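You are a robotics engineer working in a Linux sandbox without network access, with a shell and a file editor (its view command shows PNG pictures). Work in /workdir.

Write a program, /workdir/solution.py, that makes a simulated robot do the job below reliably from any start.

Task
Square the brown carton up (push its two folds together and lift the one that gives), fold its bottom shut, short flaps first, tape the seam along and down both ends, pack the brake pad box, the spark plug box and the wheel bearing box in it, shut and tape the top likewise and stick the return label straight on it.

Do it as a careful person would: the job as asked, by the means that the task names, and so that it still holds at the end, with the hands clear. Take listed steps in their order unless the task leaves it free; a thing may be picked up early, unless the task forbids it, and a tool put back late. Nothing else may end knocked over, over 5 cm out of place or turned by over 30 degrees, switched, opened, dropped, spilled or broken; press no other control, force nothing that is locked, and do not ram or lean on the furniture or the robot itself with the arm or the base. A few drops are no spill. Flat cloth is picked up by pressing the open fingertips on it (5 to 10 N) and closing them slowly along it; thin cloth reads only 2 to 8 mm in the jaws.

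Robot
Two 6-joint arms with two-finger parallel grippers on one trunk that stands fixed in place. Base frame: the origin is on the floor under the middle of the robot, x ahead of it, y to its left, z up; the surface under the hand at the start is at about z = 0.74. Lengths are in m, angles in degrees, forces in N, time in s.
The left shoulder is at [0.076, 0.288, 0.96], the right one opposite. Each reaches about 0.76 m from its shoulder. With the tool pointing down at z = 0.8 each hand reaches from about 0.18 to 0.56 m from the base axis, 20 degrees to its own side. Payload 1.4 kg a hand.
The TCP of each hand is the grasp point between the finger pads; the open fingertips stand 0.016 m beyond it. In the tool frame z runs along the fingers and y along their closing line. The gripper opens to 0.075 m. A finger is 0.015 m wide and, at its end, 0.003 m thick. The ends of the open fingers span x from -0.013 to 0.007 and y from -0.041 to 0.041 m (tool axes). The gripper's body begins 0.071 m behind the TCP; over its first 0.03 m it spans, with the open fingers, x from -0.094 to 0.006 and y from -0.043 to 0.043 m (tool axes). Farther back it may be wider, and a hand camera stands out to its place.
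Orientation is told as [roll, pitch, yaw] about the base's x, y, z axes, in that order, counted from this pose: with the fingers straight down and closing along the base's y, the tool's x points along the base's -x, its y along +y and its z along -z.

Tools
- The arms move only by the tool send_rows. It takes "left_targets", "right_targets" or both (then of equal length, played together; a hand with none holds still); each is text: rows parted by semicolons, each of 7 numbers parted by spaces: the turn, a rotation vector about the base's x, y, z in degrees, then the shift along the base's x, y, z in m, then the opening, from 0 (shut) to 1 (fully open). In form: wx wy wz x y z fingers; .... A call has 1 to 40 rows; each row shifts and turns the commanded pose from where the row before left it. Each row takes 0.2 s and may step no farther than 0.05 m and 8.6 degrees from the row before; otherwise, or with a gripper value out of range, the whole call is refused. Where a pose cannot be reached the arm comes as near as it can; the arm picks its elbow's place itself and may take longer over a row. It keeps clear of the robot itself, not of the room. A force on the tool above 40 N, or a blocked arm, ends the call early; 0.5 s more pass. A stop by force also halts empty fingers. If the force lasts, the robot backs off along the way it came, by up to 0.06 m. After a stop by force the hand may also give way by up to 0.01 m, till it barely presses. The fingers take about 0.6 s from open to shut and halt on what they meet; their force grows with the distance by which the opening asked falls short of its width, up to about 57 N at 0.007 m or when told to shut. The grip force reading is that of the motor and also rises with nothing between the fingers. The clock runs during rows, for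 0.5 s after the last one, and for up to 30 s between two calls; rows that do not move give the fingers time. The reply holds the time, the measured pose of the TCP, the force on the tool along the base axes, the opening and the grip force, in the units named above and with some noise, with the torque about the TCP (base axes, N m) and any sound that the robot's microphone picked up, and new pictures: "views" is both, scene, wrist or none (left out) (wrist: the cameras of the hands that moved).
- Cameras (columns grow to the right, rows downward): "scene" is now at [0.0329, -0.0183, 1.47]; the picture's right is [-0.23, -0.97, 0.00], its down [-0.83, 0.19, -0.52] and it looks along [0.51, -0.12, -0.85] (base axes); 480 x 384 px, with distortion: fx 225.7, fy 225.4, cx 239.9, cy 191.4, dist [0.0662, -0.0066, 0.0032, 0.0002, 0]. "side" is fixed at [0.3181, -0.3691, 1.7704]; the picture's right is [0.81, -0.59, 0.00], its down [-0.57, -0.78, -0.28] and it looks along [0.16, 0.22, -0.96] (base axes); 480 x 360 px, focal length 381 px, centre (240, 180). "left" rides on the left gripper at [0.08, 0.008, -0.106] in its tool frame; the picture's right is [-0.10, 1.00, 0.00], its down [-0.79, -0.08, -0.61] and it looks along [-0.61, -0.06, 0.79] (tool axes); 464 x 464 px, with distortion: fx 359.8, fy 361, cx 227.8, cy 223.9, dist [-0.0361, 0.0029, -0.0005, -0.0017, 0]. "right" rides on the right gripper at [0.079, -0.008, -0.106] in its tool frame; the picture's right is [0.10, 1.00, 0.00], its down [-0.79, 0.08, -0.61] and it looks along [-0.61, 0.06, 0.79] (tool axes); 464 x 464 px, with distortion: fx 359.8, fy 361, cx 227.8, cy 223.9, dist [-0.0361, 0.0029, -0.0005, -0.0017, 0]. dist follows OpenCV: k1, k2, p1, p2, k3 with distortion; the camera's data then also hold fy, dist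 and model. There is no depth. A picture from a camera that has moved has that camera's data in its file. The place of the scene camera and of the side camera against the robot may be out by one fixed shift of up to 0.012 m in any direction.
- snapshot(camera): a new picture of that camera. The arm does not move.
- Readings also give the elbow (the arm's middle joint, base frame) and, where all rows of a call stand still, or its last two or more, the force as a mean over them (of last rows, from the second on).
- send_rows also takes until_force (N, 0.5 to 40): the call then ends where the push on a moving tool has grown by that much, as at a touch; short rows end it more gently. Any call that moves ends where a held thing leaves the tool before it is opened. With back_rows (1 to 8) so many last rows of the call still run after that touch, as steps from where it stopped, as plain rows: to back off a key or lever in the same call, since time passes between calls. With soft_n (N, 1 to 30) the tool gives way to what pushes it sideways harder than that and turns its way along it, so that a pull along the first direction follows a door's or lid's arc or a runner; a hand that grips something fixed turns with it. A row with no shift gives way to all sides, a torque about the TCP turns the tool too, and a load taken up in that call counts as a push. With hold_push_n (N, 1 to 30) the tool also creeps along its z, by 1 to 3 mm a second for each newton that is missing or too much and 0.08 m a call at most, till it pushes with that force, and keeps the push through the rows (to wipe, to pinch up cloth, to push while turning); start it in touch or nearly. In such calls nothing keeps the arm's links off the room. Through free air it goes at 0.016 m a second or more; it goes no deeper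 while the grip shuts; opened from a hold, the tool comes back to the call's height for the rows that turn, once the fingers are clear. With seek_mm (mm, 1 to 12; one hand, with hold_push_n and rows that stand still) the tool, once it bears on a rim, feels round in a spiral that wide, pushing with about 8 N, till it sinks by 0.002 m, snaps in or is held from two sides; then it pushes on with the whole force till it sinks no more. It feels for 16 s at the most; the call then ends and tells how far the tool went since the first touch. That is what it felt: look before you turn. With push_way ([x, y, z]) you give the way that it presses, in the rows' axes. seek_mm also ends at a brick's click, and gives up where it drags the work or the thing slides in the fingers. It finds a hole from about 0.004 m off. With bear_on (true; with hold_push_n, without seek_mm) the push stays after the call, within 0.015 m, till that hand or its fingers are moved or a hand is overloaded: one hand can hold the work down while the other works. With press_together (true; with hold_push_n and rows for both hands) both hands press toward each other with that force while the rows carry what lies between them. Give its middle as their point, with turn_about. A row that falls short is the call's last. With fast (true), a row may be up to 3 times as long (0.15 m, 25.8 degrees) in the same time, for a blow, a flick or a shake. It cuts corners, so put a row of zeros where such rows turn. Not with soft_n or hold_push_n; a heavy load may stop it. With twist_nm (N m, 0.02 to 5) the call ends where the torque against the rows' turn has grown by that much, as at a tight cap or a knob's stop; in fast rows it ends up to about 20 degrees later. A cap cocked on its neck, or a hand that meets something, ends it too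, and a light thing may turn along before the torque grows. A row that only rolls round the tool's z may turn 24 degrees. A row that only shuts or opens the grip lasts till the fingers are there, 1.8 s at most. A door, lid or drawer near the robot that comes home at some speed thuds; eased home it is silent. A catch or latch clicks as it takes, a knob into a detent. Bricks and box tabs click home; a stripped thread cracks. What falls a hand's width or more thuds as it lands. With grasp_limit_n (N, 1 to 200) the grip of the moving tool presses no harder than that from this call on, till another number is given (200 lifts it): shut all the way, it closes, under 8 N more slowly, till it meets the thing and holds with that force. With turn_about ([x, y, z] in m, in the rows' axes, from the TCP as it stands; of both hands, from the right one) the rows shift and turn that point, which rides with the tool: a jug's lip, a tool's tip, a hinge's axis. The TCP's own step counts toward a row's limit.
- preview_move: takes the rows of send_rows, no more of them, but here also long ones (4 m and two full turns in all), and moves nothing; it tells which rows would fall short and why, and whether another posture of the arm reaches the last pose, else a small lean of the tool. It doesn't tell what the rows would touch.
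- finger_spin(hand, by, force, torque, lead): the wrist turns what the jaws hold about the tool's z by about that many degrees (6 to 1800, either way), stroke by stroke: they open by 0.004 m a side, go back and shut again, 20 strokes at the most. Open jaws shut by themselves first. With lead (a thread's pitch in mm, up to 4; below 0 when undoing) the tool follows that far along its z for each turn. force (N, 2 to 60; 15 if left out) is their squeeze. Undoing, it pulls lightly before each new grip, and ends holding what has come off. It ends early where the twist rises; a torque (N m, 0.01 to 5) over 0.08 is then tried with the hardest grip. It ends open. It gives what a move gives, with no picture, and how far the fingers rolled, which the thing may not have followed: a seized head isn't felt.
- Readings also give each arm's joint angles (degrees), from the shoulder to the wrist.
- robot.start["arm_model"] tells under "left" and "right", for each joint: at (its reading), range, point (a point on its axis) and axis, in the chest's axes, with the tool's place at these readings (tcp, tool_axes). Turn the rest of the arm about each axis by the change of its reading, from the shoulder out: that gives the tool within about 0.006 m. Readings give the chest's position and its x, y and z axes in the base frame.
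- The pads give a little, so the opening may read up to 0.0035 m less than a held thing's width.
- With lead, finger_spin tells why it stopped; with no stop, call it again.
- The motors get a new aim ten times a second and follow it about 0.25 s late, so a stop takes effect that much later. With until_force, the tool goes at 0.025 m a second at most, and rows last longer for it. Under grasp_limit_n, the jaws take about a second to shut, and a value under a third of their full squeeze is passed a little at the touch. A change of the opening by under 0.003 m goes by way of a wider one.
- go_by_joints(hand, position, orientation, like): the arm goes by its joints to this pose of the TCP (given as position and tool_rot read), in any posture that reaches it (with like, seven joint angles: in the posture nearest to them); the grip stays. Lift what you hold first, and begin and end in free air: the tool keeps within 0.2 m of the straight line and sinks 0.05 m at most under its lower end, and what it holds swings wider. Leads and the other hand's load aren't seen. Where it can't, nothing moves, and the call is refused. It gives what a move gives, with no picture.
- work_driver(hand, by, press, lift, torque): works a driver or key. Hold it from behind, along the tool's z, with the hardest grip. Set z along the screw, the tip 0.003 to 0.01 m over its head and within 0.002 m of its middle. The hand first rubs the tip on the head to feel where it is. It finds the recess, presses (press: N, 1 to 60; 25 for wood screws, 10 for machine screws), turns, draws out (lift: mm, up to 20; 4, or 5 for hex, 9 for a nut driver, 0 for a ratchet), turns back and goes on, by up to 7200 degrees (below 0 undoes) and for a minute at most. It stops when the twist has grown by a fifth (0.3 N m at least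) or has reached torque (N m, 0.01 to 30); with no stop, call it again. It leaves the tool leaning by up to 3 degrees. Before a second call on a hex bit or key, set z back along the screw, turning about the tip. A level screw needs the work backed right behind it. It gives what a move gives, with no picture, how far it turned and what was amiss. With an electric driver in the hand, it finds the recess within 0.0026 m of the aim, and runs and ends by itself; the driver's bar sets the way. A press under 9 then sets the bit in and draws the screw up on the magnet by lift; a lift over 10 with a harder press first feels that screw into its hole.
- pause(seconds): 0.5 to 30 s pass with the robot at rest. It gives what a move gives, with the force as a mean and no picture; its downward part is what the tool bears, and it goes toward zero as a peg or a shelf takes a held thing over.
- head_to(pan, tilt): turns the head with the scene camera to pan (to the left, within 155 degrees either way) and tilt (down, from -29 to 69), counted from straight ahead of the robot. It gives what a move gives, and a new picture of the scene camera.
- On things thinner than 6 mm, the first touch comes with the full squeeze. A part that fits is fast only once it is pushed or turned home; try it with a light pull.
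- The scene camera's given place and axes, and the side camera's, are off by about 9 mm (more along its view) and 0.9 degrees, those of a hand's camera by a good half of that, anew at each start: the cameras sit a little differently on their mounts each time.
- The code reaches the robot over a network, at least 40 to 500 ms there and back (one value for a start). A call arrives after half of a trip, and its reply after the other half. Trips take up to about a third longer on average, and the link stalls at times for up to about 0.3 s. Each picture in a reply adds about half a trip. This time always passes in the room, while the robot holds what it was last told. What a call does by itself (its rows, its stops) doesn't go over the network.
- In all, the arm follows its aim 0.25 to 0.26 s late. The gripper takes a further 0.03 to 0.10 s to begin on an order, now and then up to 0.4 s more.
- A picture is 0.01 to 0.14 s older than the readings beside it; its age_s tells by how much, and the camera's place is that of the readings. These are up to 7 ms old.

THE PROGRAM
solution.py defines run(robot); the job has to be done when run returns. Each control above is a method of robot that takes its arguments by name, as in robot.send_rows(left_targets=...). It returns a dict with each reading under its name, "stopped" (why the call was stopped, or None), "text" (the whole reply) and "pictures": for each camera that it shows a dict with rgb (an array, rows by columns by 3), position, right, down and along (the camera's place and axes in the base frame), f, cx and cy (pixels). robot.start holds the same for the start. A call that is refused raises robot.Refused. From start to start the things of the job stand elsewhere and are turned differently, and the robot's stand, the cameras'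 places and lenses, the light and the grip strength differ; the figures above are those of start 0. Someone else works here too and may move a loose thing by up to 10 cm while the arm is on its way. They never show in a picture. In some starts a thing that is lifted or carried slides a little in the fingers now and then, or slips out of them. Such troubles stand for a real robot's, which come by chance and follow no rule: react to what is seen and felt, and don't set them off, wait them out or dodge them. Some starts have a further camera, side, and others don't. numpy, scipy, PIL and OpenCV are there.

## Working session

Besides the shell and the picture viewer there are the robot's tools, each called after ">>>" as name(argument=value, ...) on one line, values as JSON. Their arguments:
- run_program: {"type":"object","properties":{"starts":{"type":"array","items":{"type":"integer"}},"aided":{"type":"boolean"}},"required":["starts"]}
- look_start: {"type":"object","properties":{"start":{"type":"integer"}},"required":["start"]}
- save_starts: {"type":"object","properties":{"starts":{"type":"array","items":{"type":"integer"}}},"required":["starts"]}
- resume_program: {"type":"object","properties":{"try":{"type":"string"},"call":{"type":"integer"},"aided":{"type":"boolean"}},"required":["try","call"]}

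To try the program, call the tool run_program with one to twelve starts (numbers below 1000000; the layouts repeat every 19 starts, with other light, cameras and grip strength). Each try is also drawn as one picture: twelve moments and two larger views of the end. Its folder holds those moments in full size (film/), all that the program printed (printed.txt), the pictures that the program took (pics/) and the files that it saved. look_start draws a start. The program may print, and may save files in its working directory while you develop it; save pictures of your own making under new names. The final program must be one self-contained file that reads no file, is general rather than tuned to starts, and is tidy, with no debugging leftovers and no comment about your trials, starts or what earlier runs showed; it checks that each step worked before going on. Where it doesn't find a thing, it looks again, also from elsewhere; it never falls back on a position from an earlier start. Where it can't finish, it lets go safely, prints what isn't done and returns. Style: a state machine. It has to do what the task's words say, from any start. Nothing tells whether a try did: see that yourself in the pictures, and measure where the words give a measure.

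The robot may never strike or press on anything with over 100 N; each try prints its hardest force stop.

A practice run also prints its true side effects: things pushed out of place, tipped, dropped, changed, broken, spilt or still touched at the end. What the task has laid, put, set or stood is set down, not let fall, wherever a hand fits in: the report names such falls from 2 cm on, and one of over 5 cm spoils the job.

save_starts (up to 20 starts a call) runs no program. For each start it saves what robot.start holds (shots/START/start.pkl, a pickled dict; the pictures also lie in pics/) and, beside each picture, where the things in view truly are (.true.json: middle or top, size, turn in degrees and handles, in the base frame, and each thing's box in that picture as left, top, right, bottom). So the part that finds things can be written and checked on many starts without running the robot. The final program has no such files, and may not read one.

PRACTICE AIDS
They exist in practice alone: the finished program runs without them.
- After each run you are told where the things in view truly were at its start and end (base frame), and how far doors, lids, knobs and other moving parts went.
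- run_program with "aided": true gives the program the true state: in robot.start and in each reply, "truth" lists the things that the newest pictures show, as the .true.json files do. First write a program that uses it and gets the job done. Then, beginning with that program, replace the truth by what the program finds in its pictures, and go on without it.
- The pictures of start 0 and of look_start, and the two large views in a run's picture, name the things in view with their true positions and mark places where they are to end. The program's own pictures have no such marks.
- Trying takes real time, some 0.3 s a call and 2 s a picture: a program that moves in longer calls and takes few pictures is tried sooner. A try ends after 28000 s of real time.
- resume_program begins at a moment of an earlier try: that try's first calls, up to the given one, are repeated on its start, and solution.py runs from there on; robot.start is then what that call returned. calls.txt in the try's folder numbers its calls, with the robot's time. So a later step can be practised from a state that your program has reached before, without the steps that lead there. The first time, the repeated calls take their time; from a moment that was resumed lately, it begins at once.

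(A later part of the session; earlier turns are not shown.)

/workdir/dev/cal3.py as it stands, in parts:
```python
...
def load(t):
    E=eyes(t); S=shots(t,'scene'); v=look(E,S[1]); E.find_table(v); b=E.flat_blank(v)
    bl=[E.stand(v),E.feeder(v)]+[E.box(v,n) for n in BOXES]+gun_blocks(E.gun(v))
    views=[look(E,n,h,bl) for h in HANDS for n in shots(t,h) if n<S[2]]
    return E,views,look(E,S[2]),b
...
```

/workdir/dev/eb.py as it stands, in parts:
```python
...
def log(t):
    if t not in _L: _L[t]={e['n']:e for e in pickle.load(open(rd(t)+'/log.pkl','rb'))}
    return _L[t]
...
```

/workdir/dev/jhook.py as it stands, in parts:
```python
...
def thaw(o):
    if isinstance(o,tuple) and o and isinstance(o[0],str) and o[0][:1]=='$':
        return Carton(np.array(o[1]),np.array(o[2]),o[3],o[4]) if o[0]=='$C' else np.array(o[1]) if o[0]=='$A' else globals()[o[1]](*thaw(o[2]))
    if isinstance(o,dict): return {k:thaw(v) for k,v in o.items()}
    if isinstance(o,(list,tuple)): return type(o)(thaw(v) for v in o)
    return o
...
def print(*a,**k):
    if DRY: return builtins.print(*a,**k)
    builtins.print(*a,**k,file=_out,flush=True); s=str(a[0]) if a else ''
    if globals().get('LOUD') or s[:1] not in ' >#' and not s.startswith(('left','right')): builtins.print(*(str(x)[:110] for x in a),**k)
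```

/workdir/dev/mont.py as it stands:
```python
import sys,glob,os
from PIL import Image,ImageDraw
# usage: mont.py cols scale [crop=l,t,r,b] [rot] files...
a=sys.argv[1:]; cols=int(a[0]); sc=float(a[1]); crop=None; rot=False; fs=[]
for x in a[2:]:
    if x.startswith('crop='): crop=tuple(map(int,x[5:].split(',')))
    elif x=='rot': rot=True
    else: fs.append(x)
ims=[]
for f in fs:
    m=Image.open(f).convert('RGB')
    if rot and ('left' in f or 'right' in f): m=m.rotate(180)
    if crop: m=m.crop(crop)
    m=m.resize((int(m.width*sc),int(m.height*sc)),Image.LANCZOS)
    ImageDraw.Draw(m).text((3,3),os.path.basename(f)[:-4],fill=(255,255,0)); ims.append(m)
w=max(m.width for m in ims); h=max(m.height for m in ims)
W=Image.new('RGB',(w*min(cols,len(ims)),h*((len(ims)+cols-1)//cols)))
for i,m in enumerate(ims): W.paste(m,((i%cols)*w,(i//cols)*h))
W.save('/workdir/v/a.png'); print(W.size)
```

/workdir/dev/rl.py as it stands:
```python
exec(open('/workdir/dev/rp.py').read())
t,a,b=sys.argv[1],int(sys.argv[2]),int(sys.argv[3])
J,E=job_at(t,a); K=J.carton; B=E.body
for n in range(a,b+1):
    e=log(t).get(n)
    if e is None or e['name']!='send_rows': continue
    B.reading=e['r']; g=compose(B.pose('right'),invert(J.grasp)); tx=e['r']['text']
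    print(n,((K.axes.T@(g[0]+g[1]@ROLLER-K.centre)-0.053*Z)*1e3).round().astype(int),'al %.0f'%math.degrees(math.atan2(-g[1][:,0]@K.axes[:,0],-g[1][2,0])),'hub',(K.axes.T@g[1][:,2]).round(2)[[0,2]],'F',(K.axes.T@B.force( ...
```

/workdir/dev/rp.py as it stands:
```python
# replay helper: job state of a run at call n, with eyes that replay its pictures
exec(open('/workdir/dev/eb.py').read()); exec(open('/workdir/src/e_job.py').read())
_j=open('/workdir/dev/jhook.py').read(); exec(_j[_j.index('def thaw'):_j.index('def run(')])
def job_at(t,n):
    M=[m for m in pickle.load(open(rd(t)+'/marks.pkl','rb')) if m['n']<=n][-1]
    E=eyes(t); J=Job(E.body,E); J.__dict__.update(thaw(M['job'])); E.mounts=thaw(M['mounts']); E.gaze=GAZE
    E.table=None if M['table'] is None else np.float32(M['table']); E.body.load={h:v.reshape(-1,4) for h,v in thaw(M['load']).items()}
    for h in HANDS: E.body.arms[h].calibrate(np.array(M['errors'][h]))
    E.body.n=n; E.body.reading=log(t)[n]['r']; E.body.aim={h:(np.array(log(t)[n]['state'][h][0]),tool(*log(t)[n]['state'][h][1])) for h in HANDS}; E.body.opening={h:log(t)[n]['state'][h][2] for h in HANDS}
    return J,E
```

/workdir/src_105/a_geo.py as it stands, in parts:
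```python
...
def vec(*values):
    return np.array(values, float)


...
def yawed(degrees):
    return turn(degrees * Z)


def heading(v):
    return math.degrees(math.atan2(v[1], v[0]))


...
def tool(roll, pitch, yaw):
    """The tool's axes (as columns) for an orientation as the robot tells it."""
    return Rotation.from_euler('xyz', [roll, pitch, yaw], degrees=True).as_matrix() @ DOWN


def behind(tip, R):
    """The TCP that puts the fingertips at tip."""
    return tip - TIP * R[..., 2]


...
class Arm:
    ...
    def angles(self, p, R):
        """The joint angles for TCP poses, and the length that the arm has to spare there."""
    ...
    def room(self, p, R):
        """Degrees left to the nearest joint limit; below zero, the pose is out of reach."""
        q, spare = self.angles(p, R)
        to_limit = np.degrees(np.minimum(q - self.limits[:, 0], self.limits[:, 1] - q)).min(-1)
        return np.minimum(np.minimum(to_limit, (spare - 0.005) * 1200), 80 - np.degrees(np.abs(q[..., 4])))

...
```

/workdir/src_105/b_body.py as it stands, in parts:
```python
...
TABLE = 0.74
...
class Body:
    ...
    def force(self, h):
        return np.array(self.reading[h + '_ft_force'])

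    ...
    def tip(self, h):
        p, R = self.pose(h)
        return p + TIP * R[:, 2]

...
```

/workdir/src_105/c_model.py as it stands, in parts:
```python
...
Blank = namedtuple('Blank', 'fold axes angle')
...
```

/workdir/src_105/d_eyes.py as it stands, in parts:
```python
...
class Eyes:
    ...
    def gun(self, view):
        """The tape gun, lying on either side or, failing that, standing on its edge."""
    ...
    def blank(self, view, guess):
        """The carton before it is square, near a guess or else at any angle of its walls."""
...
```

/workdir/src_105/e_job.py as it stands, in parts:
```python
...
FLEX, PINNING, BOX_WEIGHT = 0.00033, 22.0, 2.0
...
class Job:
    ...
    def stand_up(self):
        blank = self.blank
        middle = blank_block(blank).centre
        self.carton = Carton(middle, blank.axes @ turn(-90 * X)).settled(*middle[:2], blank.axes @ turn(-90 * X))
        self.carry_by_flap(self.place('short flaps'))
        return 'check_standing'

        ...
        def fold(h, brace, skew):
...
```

```bash
cd /workdir; grep -n "tape\b\|## .*check_tape" runs/105_start63/dev.txt | head -30; grep -n "   tape \[" runs/105_start*/dev.txt; grep -n "def taped" -A28 src/d_eyes.py; grep -n "def aims" -A26 src/d_eyes.py
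```

```text
6:   close tape gun [np.float64(0.98)] 0.0
27:   close tape gun [np.float64(0.89)] 0.002
28:## 199 tape
36:## 266 check_tape
38:   tape [1. 1. 0.]
39:Trouble in check_tape: the tape does not lie all along the seam and down both ends ['run:2433', 'step:2323', 'check_tape:2114'].
43:   close tape gun [np.float64(0.87)] 0.003
44:## 287 tape
52:## 353 check_tape
54:   tape [1. 1. 0.]
55:Trouble in check_tape: the tape does not lie all along the seam and down both ends ['run:2433', 'step:2323', 'check_tape:2114'].
60:   close tape gun [np.float64(0.97)] 0.001
62:   close tape gun [np.float64(0.89)] 0.002
63:## 390 tape
71:## 457 check_tape
73:   tape [1. 1. 0.]
74:Trouble in check_tape: the tape does not lie all along the seam and down both ends ['run:2433', 'step:2323', 'check_tape:2114'].
80:   close tape gun [np.float64(0.89)] 0.003
81:## 490 tape
89:## 556 check_tape
91:   tape [1. 1. 0.]
92:Trouble in check_tape: the tape does not lie all along the seam and down both ends ['run:2433', 'step:2323', 'check_tape:2114'].
99:   close tape gun [np.float64(0.98)] 0.001
101:   close tape gun [np.float64(0.88)] 0.003
102:## 605 tape
110:## 671 check_tape
112:   tape [1. 1. 0.]
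113:Trouble in check_tape: the tape does not lie all along the seam and down both ends ['run:2433', 'step:2323', 'check_tape:2114'].
119:   close tape gun [np.float64(0.89)] 0.003
120:## 704 tape
runs/105_start58/dev.txt:41:   tape [1. 1. 1.]
runs/105_start58/dev.txt:85:   tape [1. 1. 1.]
runs/105_start59/dev.txt:49:   tape [1. 1. 1.]
runs/105_start59/dev.txt:98:   tape [1. 1. 1.]
runs/105_start60/dev.txt:38:   tape [1.   1.   0.08]
runs/105_start60/dev.txt:56:   tape [1. 1. 1.]
runs/105_start60/dev.txt:107:   tape [1.   0.25 1.  ]
runs/105_start60/dev.txt:123:   tape [1. 1. 1.]
runs/105_start61/dev.txt:58:   tape [1.   1.   0.67]
runs/105_start61/dev.txt:76:   tape [1.   1.   0.92]
runs/105_start62/dev.txt:40:   tape [1. 1. 1.]
runs/105_start62/dev.txt:105:   tape [1. 1. 1.]
runs/105_start63/dev.txt:38:   tape [1. 1. 0.]
runs/105_start63/dev.txt:54:   tape [1. 1. 0.]
runs/105_start63/dev.txt:73:   tape [1. 1. 0.]
runs/105_start63/dev.txt:91:   tape [1. 1. 0.]
runs/105_start63/dev.txt:112:   tape [1. 1. 0.]
runs/105_start63/dev.txt:130:   tape [1. 1. 0.]
runs/105_start64/dev.txt:50:   tape [1. 1. 1.]
runs/105_start64/dev.txt:109:   tape [1. 1. 1.]
runs/105_start68/dev.txt:49:   tape [1.   1.   0.83]
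runs/105_start68/dev.txt:95:   tape [1. 1. 1.]
runs/105_start69/dev.txt:38:   tape [1.   1.   0.92]
runs/105_start69/dev.txt:80:   tape [1. 1. 1.]
runs/105_start72/dev.txt:45:   tape [1. 1. 1.]
runs/105_start72/dev.txt:91:   tape [1. 1. 1.]
runs/105_start75/dev.txt:44:   tape [1.   1.   0.17]
runs/105_start75/dev.txt:62:   tape [1.   1.   0.17]
runs/105_start75/dev.txt:83:   tape [1.   1.   0.17]
runs/105_start75/dev.txt:101:   tape [1.   1.   0.17]
runs/105_start75/dev.txt:121:   tape [1.   1.   0.17]
274:    def taped(self, view, carton, points):
275-        """The share of these points on the carton that are of a warmer colour than the card beside them, of those in sight."""
276-        beside = np.vstack([points + side * 0.05 * carton.axes[:, 1] for side in (1, -1)])
277-        points, beside = (spots[view.sees(spots, [carton.trunk()])] for spots in (points, beside))
278-        if min(len(points), len(beside)) < 5:
279-            raise Unseen('the tape is out of sight')
280-        tape, card = (view.sample(view.colour('warm'), view.project(spots)) for spots in (points, beside))
281-        return (tape > np.median(card) + 0.03).mean()
282-
283-    def has_label(self, view, feeder):
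284-        """Whether the feeder is seen to carry a label."""
285-        points = feeder.centre + np.array([(x, y, FEEDER[2]) for x in np.linspace(-0.04, 0.02, 7) for y in np.linspace(-0.025, 0.025, 6)]) @ feeder.axes.T
286-        points = points[view.sees(points)]
287-        return len(points) > 10 and view.sample(view.colour('white'), view.project(points)).mean() > 0.5
288-
289-    def label_on_carton(self, view, carton, lane):
290-        image = cv2.morphologyEx(view.colour('white'), cv2.MORPH_CLOSE, np.ones((3, 3)))
291-        pose, share = self.match(view, image, lambda pose: [Block(*pose, LABEL)], (carton.at(0, lane, HEIGHT / 2 + CARD), carton.axes), 0.07, range(-40, 41, 5))
292-        if share < 0.6:
293-            raise Unseen('the label is not seen on the carton')
294-        return Block(*pose, LABEL)
295-
296-    def card(self, view):
297-        """The colour of card, but not where the other things are."""
298-        return view.colour('card') * (1 - view.colour('red'))
299-
300-    def blank(self, view, guess):
301-        """The carton before it is square, near a guess or else at any angle of its walls."""
302-        image, middle, found = self.card(view), blank_block(guess).centre * (1, 1, 0), []
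72:    def aims(self, h, targets, distance, blocks, opening=1.0):
73-        """Free tool poses with which the hand's camera has one of the targets that far away, above its fingers."""
74-        R = np.repeat(leanings(range(0, 76, 15), range(-180, 180, 30), range(-180, 180, 30)), len(targets), 0)
75-        sight = R @ unit(vec(-0.45, 0, 0.9))
76-        p = np.tile(targets, (len(R) // len(targets), 1)) - distance * sight - R @ vec(0.08, 0, -0.106)
77-        free = self.body.worth(h, p[:, None], R[:, None], [blocks], opening, margin=0.03, touching=False) > 0.7
78-        return p[free], R[free], sight[free]
79-
80-    def calibration_poses(self, h, blank, blocks, count=8):
81-        """Poses that show two or more corners of the flat carton and differ much in each joint."""
82-        block = blank_block(blank)
83-        corners = block.centre + (np.array([(i, j, 0) for i in (1, -1) for j in (1, -1)]) * block.half) @ block.axes.T
84-        p, R, sight = self.aims(h, np.vstack([block.centre, (corners + 2 * block.centre) / 3]), 0.39, blocks)
85-        seen = np.einsum('nij,nci->ncj', R @ turn(-38 * Y), corners - (p + R @ vec(0.08, 0, -0.106))[:, None])
86-        down, across = -seen[..., 0] / seen[..., 2], seen[..., 1] / seen[..., 2]
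87-        good = (((np.abs(across) < 0.54) & (down > -0.54) & (down < 0.2)).sum(1) >= 2) & (sight[:, 2] < -0.6)
88-        q = self.body.arms[h].angles(p, R)[0]
89-        good &= (q[:, 1] > -0.4) & (np.abs(q[:, 0]) < 1.35)
90-        p, R, q = p[good], R[good], q[good] * (2, 1.5, 1.5, 1, 1, 0.6)
91-        apart, chosen = np.linalg.norm(q - q.mean(0), axis=1), []
92-        for _ in range(min(count, len(q))):
93-            chosen.append(np.argmax(apart))
94-            apart = np.minimum(apart if len(chosen) > 1 else np.inf, np.linalg.norm(q - q[chosen[-1]], axis=1))
95-        return [(p[k], R[k], 1.0) for k in sorted(chosen, key=lambda k: q[k, 5])]
96-
97-    def place_view(self, view, plates, spread, reaches):
98-        """Move a view's camera till the flat carton fits. Returns the offset of the camera, and the share that fits."""
```

```bash
cd /workdir; sed -n 1,400p runs/105_start57/dev.txt | cut -c1-260 | head -70; ls runs/105_start63 | grep "c2[67]"
```

```text
## 0 survey
   calibrated 16 1.0 1.5 0
   vs|feeder [ -9 -14] -1|spark [ -6 -11] -0|brake [-5 -9] -7|bearing [-5 -8] -1|gun [-22  -9] -2|blank [-14 -12] -1
## 44 clear
   close brake box [np.float64(0.92)] -0.004
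   aside brake [0.34  0.2   0.755] 0.9
   close bearing box [np.float64(1.0)] -0.003
   aside bearing [0.6  0.2  0.75] 0.9
## 86 straighten
   drag [ 0.453 -0.37 ] 19 -> [ 0.41 -0.31] 19 0.052
   drag [ 0.441 -0.331] 12 -> [ 0.41 -0.31] 12 0.038
## 124 square
Trouble in square: a move was cut short: stopped in row 25 (left hand): the force on the tool passed its limit at 40 N (the readings are from after the stop); the comman ['square:1778', 'follow:2498', 'follow:314'].
## 134 recover
## 141 straighten
## 141 square
Trouble in square: a move was cut short: stopped in row 25 (left hand): the force on the tool passed its limit at 40 N (the readings are from after the stop); the comman ['square:1778', 'follow:2498', 'follow:314'].
## 148 recover
## 155 straighten
## 155 square
## 165 check_square
## 168 stand_up
   pinch ('left', 3, 50, 0.05, 18) -0.61
Trouble in stand_up: the hands have no room at the long flaps ['step:2323', 'stand_up:1799', 'carry_by_flap:1629'].
## 168 recover
## 171 check_standing
   K 172 [ 407 -309] 95 [0 0 0 0] | true [ 419 -289] -84 bw 95
## 172 check_square
## 173 stand_up
   pinch ('left', 3, 50, 0.05, 18) -0.6
Trouble in stand_up: the hands have no room at the long flaps ['step:2323', 'stand_up:1799', 'carry_by_flap:1629'].
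## 173 recover
## 176 check_standing
   K 177 [ 407 -309] 95 [0 0 0 0] | true [ 419 -289] -84 bw 95
## 177 check_square
## 178 stand_up
   pinch ('left', 3, 50, 0.05, 18) -0.6
Trouble in stand_up: the hands have no room at the long flaps ['step:2323', 'stand_up:1799', 'carry_by_flap:1629'].
## 178 recover
## 181 check_standing
   K 182 [ 407 -308] 95 [0 0 0 0] | true [ 419 -289] -84 bw 95
## 182 check_square
## 183 stand_up
   pinch ('left', 3, 50, 0.05, 18) -0.59
Trouble in stand_up: the hands have no room at the long flaps ['step:2323', 'stand_up:1799', 'carry_by_flap:1629'].
## 183 recover
## 186 check_standing
c263_right.png
c268_scene.png
c269_scene.png
c271_left.png
c273_right.png
c277_scene.png
c278_scene.png
```

```bash
cd /workdir; ls runs/105_start75 | grep "c3[01]"; ls runs/105_start60 | grep -E "c2[5-9]"; python3 dev/mont.py 4 0.8 runs/105_start63/c269_scene.png runs/105_start63/c271_left.png runs/105_start63/c273_right.png $(ls runs/105_start75/c31*_right.png | head -1)
```

```text
c303_right.png
c308_scene.png
c309_scene.png
c311_left.png
c313_right.png
c317_scene.png
c268_right.png
c273_scene.png
c274_scene.png
c276_left.png
c278_right.png
c282_scene.png
c285_scene.png
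c294_scene.png
c295_scene.png
c297_right.png
(1536, 371)
```

View /workdir/v/a.png

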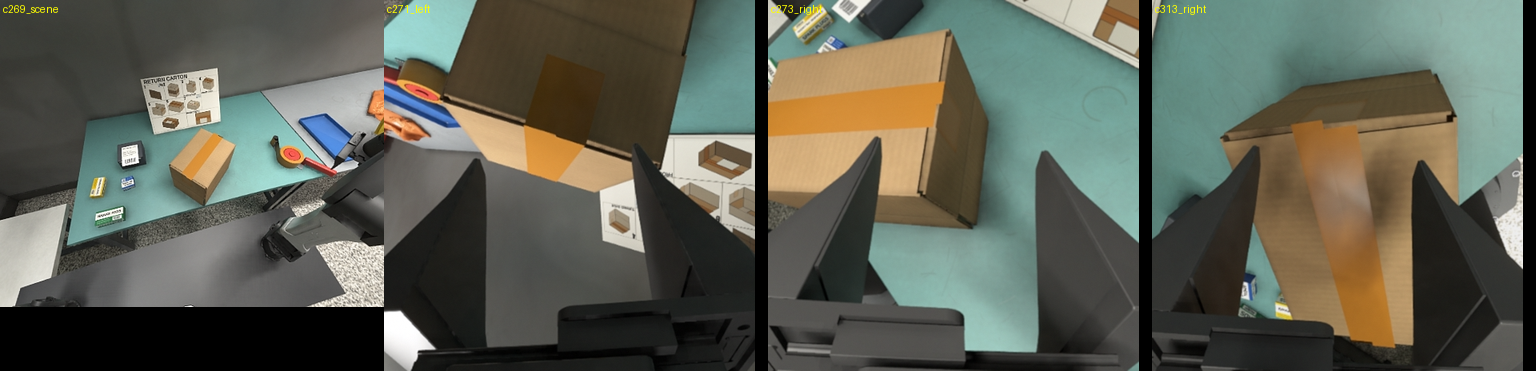

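```bash
cd /workdir; ls runs/105_start57 | grep -E "c1[1-7]"; python3 - <<'E'
exec(open('/workdir/dev/rp.py').read())
J,E=job_at('105_start57',124)
for n,b in J.things.items(): print(n,b.centre.round(3),b.half.round(3),round(heading(b.axes[:,0])))
print(J.gun[0],J.blank,J.work_x,J.places)
E
python3 dev/mont.py 3 1.0 $(ls runs/105_start57/c12[0-5]_scene.png | tail -1) $(ls runs/105_start57/c13[4-9]_scene.png runs/105_start57/c14[01]_scene.png 2>/dev/null| head -1) runs/105_start57/c172_scene.png
```

```text
c124_scene.png
c127_scene.png
c141_scene.png
c144_scene.png
c155_scene.png
c158_scene.png
c168_scene.png
c172_scene.png
c173_scene.png
c177_scene.png
c178_scene.png
stand [ 0.866 -0.362  0.847] [0.06  0.21  0.146] 0
feeder [ 0.602 -0.024  0.778] [0.059 0.06  0.038] -1
spark [0.497 0.12  0.753] [0.045 0.024 0.013] -38
brake [0.341 0.199 0.757] [0.052 0.027 0.017] 30
bearing [0.601 0.203 0.752] [0.027 0.027 0.012] -78
[ 0.4971 -0.676   0.769 ] Blank(fold=array([ 0.4166, -0.103 ,  0.74  ]), axes=array([[-0.0009, -1.    ,  0.    ],
       [ 1.    , -0.0009,  0.    ],
       [ 0.    ,  0.    ,  1.    ]]), angle=0.5005110260100103) 0.39 {'short flaps': (0.39, -0.13, 84), 'long flaps': (0.39, -0.18, 64), 'turning': (0.39, -0.15, 90), 'packing': (0.38, -0.085, 92), 'taping': [0.405, -0.1825, 126.83333333333333]}
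(1440, 384)
```

View /workdir/v/a.png

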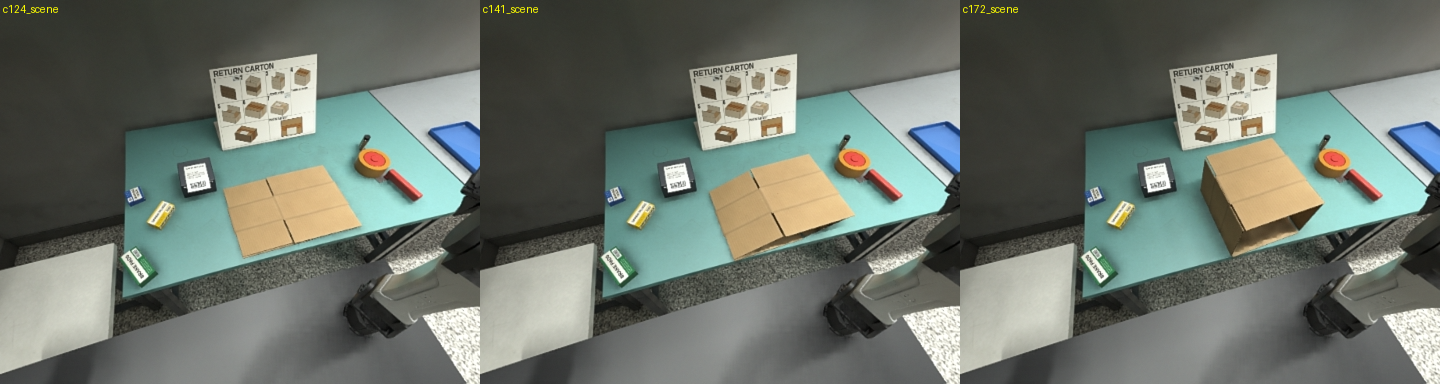

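```bash
cd /workdir; python3 - <<'E'
exec(open('/workdir/dev/rp.py').read())
import glob
for d in sorted(glob.glob('runs/10[125]_start*')):
    try: M=pickle.load(open(d+'/marks.pkl','rb'))
    except Exception as e: continue
    sq=[m for m in M if m['state']=='square']; su=[m for m in M if m['state']=='stand_up']
    if not sq: continue
    b=thaw(sq[0]['job'])['blank']; s=int(d.split('start')[1])
    txt=open(d+'/dev.txt').read() if os.path.exists(d+'/dev.txt') else ''
    pin=re.findall(r'   pinch (.*)',txt)
    print(d[5:],'L%d'%(s%19),b.fold[:2].round(3),len(sq),thaw(su[0]['job'])['blank'].fold[:2].round(3) if su else None,pin[0] if pin else '')
J,E=job_at('105_start57',124)
arm=E.body.arms['left']
for x in (0.39,0.42,0.45):
  for y in (-0.115,-0.16,-0.22):
    print(x,y,[ (r, round(1000*arm.angles(behind(vec(x,y,0.752),tool(-r,-p,0)),tool(-r,-p,0))[1]), round(arm.room(behind(vec(x,y,0.752),tool(-r,-p,0)),tool(-r,-p,0)))) for r,p in ((23,10),(35,10),(45,10),(60,10),(35,25),(45,25),(60,25))])
E
```

```text
Traceback (most recent call last):
  File "<stdin>", line 9, in <module>
NameError: name 'os' is not defined. Did you mean: 's'? Or did you forget to import 'os'?
```

```bash
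cd /workdir; python3 - <<'E'
exec(open('/workdir/dev/rp.py').read())
import glob,os
for d in sorted(glob.glob('runs/10[125]_start*')):
    try: M=pickle.load(open(d+'/marks.pkl','rb'))
    except Exception as e: continue
    sq=[m for m in M if m['state']=='square']; su=[m for m in M if m['state']=='stand_up']
    if not sq: continue
    b=thaw(sq[0]['job'])['blank']; s=int(d.split('start')[1])
    txt=open(d+'/dev.txt').read() if os.path.exists(d+'/dev.txt') else ''
    pin=re.findall(r'   pinch (.*)',txt)
    print(d[5:],'L%d'%(s%19),b.fold[:2].round(3),len(sq),thaw(su[0]['job'])['blank'].fold[:2].round(3) if su else None,pin[0] if pin else '')
J,E=job_at('105_start57',124)
arm=E.body.arms['left']
for x in (0.39,0.42,0.45):
  for y in (-0.115,-0.16,-0.22):
    print(x,y,[ (r, round(1000*arm.angles(behind(vec(x,y,0.752),tool(-r,-p,0)),tool(-r,-p,0))[1]), round(arm.room(behind(vec(x,y,0.752),tool(-r,-p,0)),tool(-r,-p,0)))) for r,p in ((23,10),(35,10),(45,10),(60,10),(35,25),(45,25),(60,25))])
E
```

```text
101_start19 L0 [ 0.422 -0.106] 1 [ 0.421 -0.155] ('left', 3, 30, 0.02, 18) 0.82
101_start20 L1 [ 0.356 -0.03 ] 1 [ 0.36  -0.078] ('left', 3, 30, 0.02, 18) 0.82
101_start22 L3 [ 0.42  -0.048] 1 [ 0.423 -0.107] ('left', 3, 30, 0.02, 18) 0.82
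101_start24 L5 [ 0.373 -0.07 ] 1 [ 0.378 -0.125] ('left', 3, 30, 0.02, 18) 0.82
101_start25 L6 [0.458 0.004] 1 [ 0.467 -0.045] ('left', 3, 30, 0.02, 18) 0.82
101_start26 L7 [ 0.352 -0.024] 1 [ 0.363 -0.073] ('left', 3, 30, 0.02, 18) 0.82
101_start27 L8 [0.417 0.01 ] 1 [ 0.426 -0.04 ] ('left', 3, 30, 0.02, 18) 0.82
101_start28 L9 [0.423 0.004] 1 [ 0.43  -0.055] ('left', 3, 30, 0.02, 18) 0.82
101_start37 L18 [0.449 0.008] 1 [ 0.46  -0.043] ('left', 3, 30, 0.02, 18) 0.82
102_start40 L2 [ 0.434 -0.105] 1 [ 0.431 -0.145] ('left', 3, 40, 0.02, 18) 0.82
102_start43 L5 [ 0.373 -0.07 ] 1 [ 0.38  -0.127] ('left', 3, 50, 0.02, 28) 0.72
102_start47 L9 [0.418 0.006] 1 [ 0.425 -0.051] ('left', 3, 30, 0.02, 18) 0.82
102_start48 L10 [ 0.441 -0.003] 1 [ 0.447 -0.057] ('left', 3, 30, 0.02, 18) 0.82
102_start49 L11 [0.367 0.003] 1 [ 0.375 -0.049] ('left', 3, 30, 0.02, 28) 0.72
102_start51 L13 [0.449 0.   ] 1 [ 0.46  -0.056] ('left', 3, 30, 0.02, 18) 0.82
102_start52 L14 [0.408 0.002] 1 [ 0.416 -0.038] ('right', 3, 0, 0.02, 28) 0.72
102_start53 L15 [ 0.386 -0.014] 1 [ 0.392 -0.067] ('left', 3, 30, 0.02, 28) 0.72
102_start54 L16 [0.388 0.004] 1 [ 0.391 -0.042] ('left', 3, 30, 0.02, 28) 0.72
102_start55 L17 [0.441 0.006] 1 [ 0.456 -0.044] ('left', 3, 30, 0.02, 18) 0.82
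105_start57 L0 [ 0.417 -0.103] 3 [ 0.396 -0.181] ('left', 3, 50, 0.05, 18) -0.61
105_start58 L1 [ 0.357 -0.031] 1 [ 0.358 -0.082] ('left', 3, 40, 0.02, 28) 0.72
105_start59 L2 [ 0.433 -0.104] 1 [ 0.43  -0.145] ('left', 3, 40, 0.02, 18) 0.82
105_start60 L3 [ 0.427 -0.05 ] 1 [ 0.426 -0.103] ('left', 3, 30, 0.02, 18) 0.82
105_start61 L4 [ 0.387 -0.027] 4 [ 0.403 -0.081] ('left', 3, 30, 0.02, 28) 0.72
105_start62 L5 [ 0.369 -0.061] 1 [ 0.375 -0.113] ('left', 3, 40, 0.02, 28) 0.72
105_start63 L6 [0.419 0.008] 1 [ 0.428 -0.046] ('left', 3, 30, 0.02, 18) 0.82
105_start64 L7 [ 0.338 -0.064] 2 [ 0.345 -0.068] ('left', 3, 40, 0.02, 28) 0.72
105_start68 L11 [ 0.397 -0.032] 1 [ 0.407 -0.079] ('left', 3, 30, 0.02, 28) 0.72
105_start69 L12 [ 0.374 -0.054] 1 [ 0.37  -0.109] ('left', 3, 30, 0.02, 28) 0.72
105_start72 L15 [ 0.414 -0.078] 1 [ 0.413 -0.129] ('left', 3, 50, 0.02, 18) 0.73
105_start75 L18 [0.447 0.011] 1 [ 0.463 -0.037] ('left', 3, 40, 0.02, 18) 0.82
0.39 -0.115 [(23, 78, 63), (35, 108, 61), (45, 128, 52), (60, 147, 39), (35, 148, 71), (45, 164, 61), (60, 172, 46)]
0.39 -0.16 [(23, 45, 49), (35, 78, 61), (45, 100, 55), (60, 121, 43), (35, 116, 66), (45, 133, 64), (60, 144, 50)]
0.39 -0.22 [(23, 0, -6), (35, 35, 36), (45, 59, 53), (60, 82, 47), (35, 69, 58), (45, 89, 58), (60, 103, 54)]
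0.42 -0.115 [(23, 55, 58), (35, 85, 59), (45, 104, 51), (60, 121, 38), (35, 126, 68), (45, 141, 59), (60, 148, 44)]
0.42 -0.16 [(23, 25, 24), (35, 56, 56), (45, 77, 53), (60, 97, 41), (35, 95, 63), (45, 112, 62), (60, 122, 48)]
0.42 -0.22 [(23, -19, -29), (35, 15, 12), (45, 38, 39), (60, 60, 45), (35, 51, 53), (45, 69, 54), (60, 83, 51)]
0.45 -0.115 [(23, 33, 33), (35, 60, 57), (45, 79, 49), (60, 96, 36), (35, 104, 64), (45, 117, 58), (60, 123, 43)]
0.45 -0.16 [(23, 3, -2), (35, 33, 34), (45, 53, 52), (60, 73, 39), (35, 74, 59), (45, 89, 59), (60, 98, 46)]
0.45 -0.22 [(23, -39, -53), (35, -6, -14), (45, 16, 13), (60, 37, 39), (35, 31, 31), (45, 49, 50), (60, 61, 47)]
```

```bash
cd /workdir; python3 - <<'E'
exec(open('/workdir/dev/rp.py').read())
J,E=job_at('105_start57',168)
print(J.blank)
import io,contextlib
class Stop(Exception): pass
def ap(*a,**k): raise Stop()
J.approach=ap
for yaw in (0,6,-6):
 for x in (0.35,0.39,0.43,0.47):
  row=[]
  for y in (0.0,-0.06,-0.12,-0.14,-0.16,-0.18,-0.2,-0.24):
    J.blank=Blank(vec(x,y,TABLE),yawed(90+yaw),90); J.carton=None
    f=io.StringIO()
    with contextlib.redirect_stdout(f):
        try: J.stand_up()
        except (Stop,NoWay): pass
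    t=f.getvalue().split()
    row.append(t[1][2]+t[-1])
  print(yaw,x,row)
E
```

```text
Blank(fold=array([ 0.3963, -0.1812,  0.74  ]), axes=array([[-0.0888, -0.9961,  0.    ],
       [ 0.9961, -0.0888,  0.    ],
       [ 0.    ,  0.    ,  1.    ]]), angle=84.89007126338734)
0 0.35 ['l0.72', 'l0.72', 'l0.72', 'l0.72', 'l0.29', 'l0.11', 'l-0.85', 'l-2.53']
0 0.39 ['l0.72', 'l0.72', 'l0.72', 'l0.72', 'l0.69', 'l0.29', 'l-0.32', 'l-1.36']
0 0.43 ['l0.82', 'l0.82', 'l0.82', 'l0.82', 'l0.82', 'l0.82', 'l0.45', 'l-0.06']
0 0.47 ['l0.82', 'l0.82', 'l0.82', 'l0.82', 'l0.82', 'l0.82', 'l0.82', 'l0.82']
6 0.35 ['l0.72', 'l0.72', 'l0.72', 'l0.29', 'l-0.13', 'l-0.85', 'l-1.6', 'l-4.87']
6 0.39 ['l0.72', 'l0.72', 'l0.72', 'l0.34', 'l0.29', 'l-0.65', 'l-0.85', 'l-2.79']
6 0.43 ['l0.82', 'l0.82', 'l0.82', 'l0.82', 'l0.82', 'l0.62', 'l0.39', 'l-0.38']
6 0.47 ['l0.82', 'l0.82', 'l0.82', 'l0.82', 'l0.82', 'l0.82', 'l0.82', 'l0.72']
-6 0.35 ['l0.72', 'l0.72', 'l0.72', 'l0.72', 'l0.72', 'l0.72', 'l0.29', 'l-0.85']
-6 0.39 ['l0.72', 'l0.72', 'l0.72', 'l0.72', 'l0.72', 'l0.69', 'l0.29', 'l-0.85']
-6 0.43 ['l0.82', 'l0.82', 'l0.82', 'l0.82', 'l0.82', 'l0.82', 'l0.82', 'l0.39']
-6 0.47 ['l0.82', 'l0.82', 'l0.82', 'l0.82', 'l0.82', 'l0.82', 'l0.82', 'l0.82']
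```

```bash
cd /workdir; python3 - <<'E'
exec(open('/workdir/dev/rp.py').read())
import glob,os
for d in sorted(glob.glob('runs/10[25]_start*')):
    M=pickle.load(open(d+'/marks.pkl','rb')); t=d[5:]
    for m in [m for m in M if m['state']=='square']:
        J,E=job_at(t,m['n']); L=log(t); b=E.body; out=[]; ax=J.blank.axes[:,0]
        for n in range(m['n']+4,m['n']+11):
            if n not in L: break
            b.reading=L[n]['r']
            out.append('%3d/%2d/%2d,%3d'%(1000*(np.linalg.norm(b.tip('left')-b.tip('right'))+FLEX*(b.force('left')-b.force('right'))@ax),(b.force('left')-b.force('right'))@ax/2,1000*(b.tip('left')[2]-TABLE),1000*(b.tip('right')[2]-TABLE)))
        print(t[:3],t[9:],'a%2d'%J.blank.angle,*out,sep=' | ')
E
```

```text
102 | 40 | a 0 | 465/ 0/-5,  3 | 434/ 3/-5,  2 | 414/ 8/-3,  2 | 414/22/-1,  0 | 405/11/-2, 68 | 331/ 3/-3,136 | 207/ 1/ 8,114
102 | 43 | a 0 | 463/ 0/-2,  1 | 436/ 4/-2,  0 | 411/ 8/ 0,  0 | 410/22/ 1, -1 | 401/11/ 0, 69 | 329/ 3/-1,135 | 205/ 3/12,117
102 | 47 | a 0 | 462/ 0/-5,  1 | 420/ 2/-4, -3 | 411/ 8/-3, -3 | 410/22/-2, -3 | 400/11/-3, 70 | 330/ 2/-4,134 | 202/ 3/14,116
102 | 48 | a 0 | 464/ 0/-3,  1 | 422/ 2/-3,  0 | 410/ 8/-2,  0 | 411/22/-1,  0 | 400/11/-2, 69 | 330/ 2/-2,136 | 199/ 1/16,117
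102 | 49 | a 1 | 465/ 1/-4, -1 | 433/ 3/-4, -1 | 411/ 8/-2, -1 | 413/22/-1, -1 | 402/11/-2, 68 | 335/ 2/-3,134 | 204/ 2/11,115
102 | 51 | a 0 | 461/ 0/-2,  0 | 434/ 4/-3,  0 | 412/ 9/-1,  0 | 410/21/ 0,  0 | 401/11/-1, 66 | 329/ 2/-1,137 | 202/ 3/14,113
102 | 52 | a 0 | 463/ 0/-1,  0 | 428/ 3/-1,  0 | 410/ 9/ 0,  0 | 411/22/ 1,  0 | 401/11/ 0, 68 | 330/ 4/ 0,137 | 204/ 2/11,114
102 | 53 | a 0 | 465/ 0/-2,  0 | 429/ 3/-2,  0 | 414/ 8/-1, -1 | 416/22/ 0, -1 | 404/11/ 0, 68 | 330/ 3/-1,137 | 206/ 3/11,116
102 | 54 | a 0 | 457/ 0/-4, -2 | 434/ 3/-5, -1 | 414/ 9/-3, -2 | 414/21/-2, -2 | 405/11/-2, 62 | 329/ 2/-3,135 | 204/ 4/11,110
102 | 55 | a 1 | 463/ 1/-3,  1 | 432/ 3/-3,  0 | 412/ 9/-2,  0 | 411/22/ 0,  0 | 402/11/-1, 66 | 330/ 3/-2,137 | 202/ 3/13,113
105 | 57 | a 0 | 463/ 0/-1,  2 | 435/ 4/-2,  1 | 413/ 9/ 0,  0 | 412/22/ 1, -1 | 401/11/ 0, 70 | 322/ 2/ 0,137 | 319/ 1/ 1,143
105 | 57 | a21 | 456/ 0/-1, 66 | 405/ 4/-1, 50 | 309/ 1/ 0,132 | 318/ 2/ 1,145 | 319/ 2/ 1,145 | 292/-1/146,145 | 1082/ 0/264,145
105 | 57 | a22 | 457/ 0/-1, 67 | 403/ 5/-1, 51 | 318/ 3/ 0,128 | 206/ 3/11,114 | 291/ 0/78,115 | 246/ 2/74, 89 | 395/-1/74,137
105 | 58 | a 0 | 467/ 0/-3,  1 | 437/ 5/-3,  0 | 411/ 9/-1,  0 | 410/20/ 0, -1 | 401/11/-1, 69 | 333/ 2/-2,135 | 203/ 2/11,115
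105 | 59 | a 0 | 463/ 0/-3,  3 | 439/ 4/-4,  2 | 414/ 8/-2,  2 | 413/21/ 0,  0 | 404/11/-1, 66 | 329/ 2/-2,135 | 207/ 2/ 8,114
105 | 60 | a 0 | 461/ 1/-4,  0 | 427/ 3/-4,  0 | 413/ 9/-2,  0 | 413/22/-1, -1 | 403/12/-2, 69 | 331/ 3/-3,136 | 200/ 2/16,115
105 | 61 | a 0 | 462/ 0/-1,  1 | 432/ 3/-2,  0 | 415/ 9/ 0,  0 | 415/22/ 1, -1 | 413/11/ 0, 65 | 423/-3/ 1,  7 | 423/ 0/ 2,  7
105 | 61 | a 0 | 457/ 1/16,  0 | 429/ 3/15,  0 | 346/ 2/10,  0 | 347/ 0/11,  0 | 395/ 0/157,  0 | 366/ 0/157,153 | 954/ 0/262,154
105 | 61 | a 0 | 464/ 1/ 4,  1 | 427/ 3/ 3,  0 | 411/ 9/ 2,  0 | 314/ 0/21,  1 | 319/ 0/19,  1 | 376/ 0/163,  1 | 344/ 0/163,153
105 | 61 | a 0 | 461/ 0/-1,  0 | 434/ 3/-1,  0 | 416/ 9/ 0,  0 | 414/27/ 1, -1 | 404/10/ 0, 70 | 331/ 2/ 0,137 | 210/ 3/12,117
105 | 62 | a 0 | 463/ 0/-4,  1 | 429/ 4/-4, -1 | 413/ 9/-2, -1 | 412/21/ 0, -2 | 402/11/-2, 72 | 332/ 3/-2,137 | 205/ 2/13,118
105 | 63 | a 0 | 460/ 0/-2,  0 | 437/ 4/-2,  0 | 413/ 8/-1,  0 | 414/22/ 0,  0 | 404/12/ 0, 68 | 331/ 2/-1,138 | 206/ 2/11,115
105 | 64 | a 0 | 466/ 1/-2,  0 | 434/ 4/-2,  0 | 413/ 9/ 0,  0 | 413/ 1/ 0,  0 | 415/ 2/ 0,  0 | 447/ 0/151,  0 | 412/ 0/151,150
105 | 64 | a 0 | 466/ 1/-2,  1 | 429/ 4/-2,  0 | 413/ 8/ 0,  0 | 414/22/ 1, -1 | 402/10/ 0, 70 | 333/ 4/-1,136 | 206/ 3/10,116
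105 | 68 | a 0 | 464/ 0/-4,  0 | 428/ 4/-4, -1 | 416/ 8/-3, -1 | 416/21/-1, -2 | 405/12/-2, 71 | 332/ 3/-3,136 | 206/ 2/12,116
105 | 69 | a 0 | 465/ 0/-2,  0 | 432/ 4/-2, -1 | 416/ 9/-1, -1 | 416/23/ 0, -2 | 404/11/ 0, 70 | 330/ 3/-1,138 | 204/ 2/11,116
105 | 72 | a 0 | 464/ 0/-2,  2 | 436/ 3/-2,  1 | 414/ 8/ 0,  1 | 413/21/ 0,  0 | 404/11/ 0, 69 | 330/ 2/-1,137 | 210/ 2/13,116
105 | 75 | a 0 | 461/ 0/-6,  1 | 433/ 3/-6,  0 | 412/ 8/-4,  0 | 411/21/-2,  0 | 401/11/-3, 68 | 329/ 2/-5,136 | 201/ 2/14,110
```

```bash
cd /workdir; sed -n 8,44p runs/105_start61/dev.txt | cut -c1-220; tail -22 runs/105_start61/dev.txt | cut -c1-260; ls runs/105_start61 | grep -E "c1[3-8]"
```

```text
   loosen [0.254 0.169 0.774] [0.   0.15 0.  ] 0.3500000000000002
   close brake box [np.float64(1.0)] -0.003
   aside brake [0.26  0.28  0.755] 0.85
## 116 straighten
   drag [ 0.399 -0.235] -27 -> [ 0.39 -0.23] -27 0.049
## 134 square
Trouble in square: the fold does not give ['run:2433', 'step:2323', 'square:1773'].
## 143 recover
## 149 straighten
## 149 square
Trouble in square: a fingertip slid over its fold ['run:2433', 'step:2323', 'square:1766'].
## 155 recover
## 161 straighten
   drag [ 0.385 -0.153] 0 -> [ 0.39 -0.23] 0 -0.004
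## 177 square
Trouble in square: a move was cut short: stopped in row 7 (right hand): the force on the tool passed its limit at 40 N (the readings are from after the stop); the comman ['square:1767', 'follow:2498', 'follow:314'].
## 184 recover
## 192 straighten
   drag [ 0.385 -0.146] 2 -> [ 0.39 -0.23] 2 -0.0
## 208 square
## 221 check_square
## 224 stand_up
   pinch ('left', 3, 30, 0.02, 28) 0.72
## 235 check_standing
   K 237 [ 448 -136] 88 [ 5  1 -2  3] | true [ 365 -130] -90 rw 86
## 237 fold_short
   pinch ('left', 2, 40, 0.02, 0) 1.0
   K 250 [ 387 -127] 84 [  2   2  -4 -12] | true [ 304 -112] -95 rw 86
   K 262 [ 388 -123] 86 [ 96 100  -3 -10] | true [ 304 -114] -93 rw 89 rbf 93
## 262 fold_long
   clasp [np.float64(1.4)] [(array([-0.91, -0.  , -0.42]), 0.65), (array([ 0.91, -0.  , -0.42]), 0.65)]
   K 274 [ 399 -179] 63 [ 96 100  -1  -9] | true [ 321 -138] -116 rw 92 rbf 93 bbf -5
   K 299 [ 398 -183] 59 [92 91 74 51] | true [ 324 -140] -119 rw 92 rbf 93 fbf 53 bbf 47
## 299 take_gun
   clasp [np.float64(0.8)] [(array([-0.91, -0.14, -0.4 ]), 0.65), (array([ 0.47, -0.57, -0.68]), 0)]
   K 311 [ 405 -187] 131 [92 92 66 61] | true [ 342 -234] -51 fbf 53 rbf 93 rw 88
   rest [ 0.39 -0.62  0.77] 34.99999999999999 0.87
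   K 522 [ 391 -154] 93 [90 90 90 90] | true [ 310 -153] -88 rw 88 rbf 93 fbf 90
   clasp [np.float64(0.27), np.float64(0.65)] [(array([-0.81,  0.55,  0.2 ]), 0), (array([0.57, 0.77, 0.28]), 0)]
   K 534 [ 380 -151] 92 [0 0 0 0] | true [ 385 -148] -88 rw 88 rbf 91
   pinch ('left', 3, 30, 0.02, 28) 0.72
   K 547 [ 352 -132] 96 [2 3 0 4] | true [ 441 -116] -84 rw 88
## 547 pack
   clasp [np.float64(0.75)] [(array([-0.47, -0.15, -0.87]), 0), (array([ 0.84, -0.  , -0.54]), 0.65)]
   K 559 [ 381 -114] 92 [ 4  3 -1  4] | true [ 471 -105] -88 rw 88
   pack spark [-2.52 -1.27 -0.02  0.62]
   close spark box [np.float64(1.0)] -0.005
   K 584 [ 381 -114] 92 [ 4  3 -1  4] | true [ 471 -105] -88 rw 88
   pack brake [-2.52 -1.27 -0.02  0.43]
   close brake box [np.float64(1.0)] -0.003
Trouble in pack: the hand missed the brake box ['step:2323', 'pack:2223', 'pick_box:2166'].
## 592 recover
   K 597 [ 381 -114] 92 [ 4  3 -1  4] | true [ 471 -105] -88 rw 88
## 597 pack
   close brake box [np.float64(0.75), np.float64(0.75)] -0.004
Trouble in pack: a move was cut short: stopped in row 2 (left hand): the force on the tool passed its limit at 46 N (the readings are from after the stop); the command ['track:321', 'follow:2498', 'follow:314'].
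## 602 recover
   K 608 [ 381 -114] 92 [ 4  3 -1  4] | true [ 471 -105] -88 rw 88
## 608 pack
c134_scene.png
c137_scene.png
c149_scene.png
c152_scene.png
c161_scene.png
c164_scene.png
c177_scene.png
c180_scene.png
```

```bash
cd /workdir; ls runs/105_start61 | grep -E "c(58|59|60)"; python3 dev/rl.py 105_start61 586 603 2>&1 | cut -c1-200; python3 dev/mont.py 4 0.8 runs/105_start61/c584_scene.png $(ls runs/105_start61/c58[5-9]_left.png) runs/105_start61/c597_scene.png $(ls runs/105_start61/c59[8-9]_left.png runs/105_start61/c60[0-2]_left.png 2>/dev/null) runs/105_start61/c608_scene.png
```

```text
c584_scene.png
c586_left.png
c597_scene.png
c599_left.png
c608_scene.png
Traceback (most recent call last):
  File "/workdir/dev/rl.py", line 7, in <module>
    B.reading=e['r']; g=compose(B.pose('right'),invert(J.grasp)); tx=e['r']['text']
                                                ~~~~~~^^^^^^^^^
  File "<string>", line 66, in invert
TypeError: 'NoneType' object is not subscriptable
(1536, 742)
```

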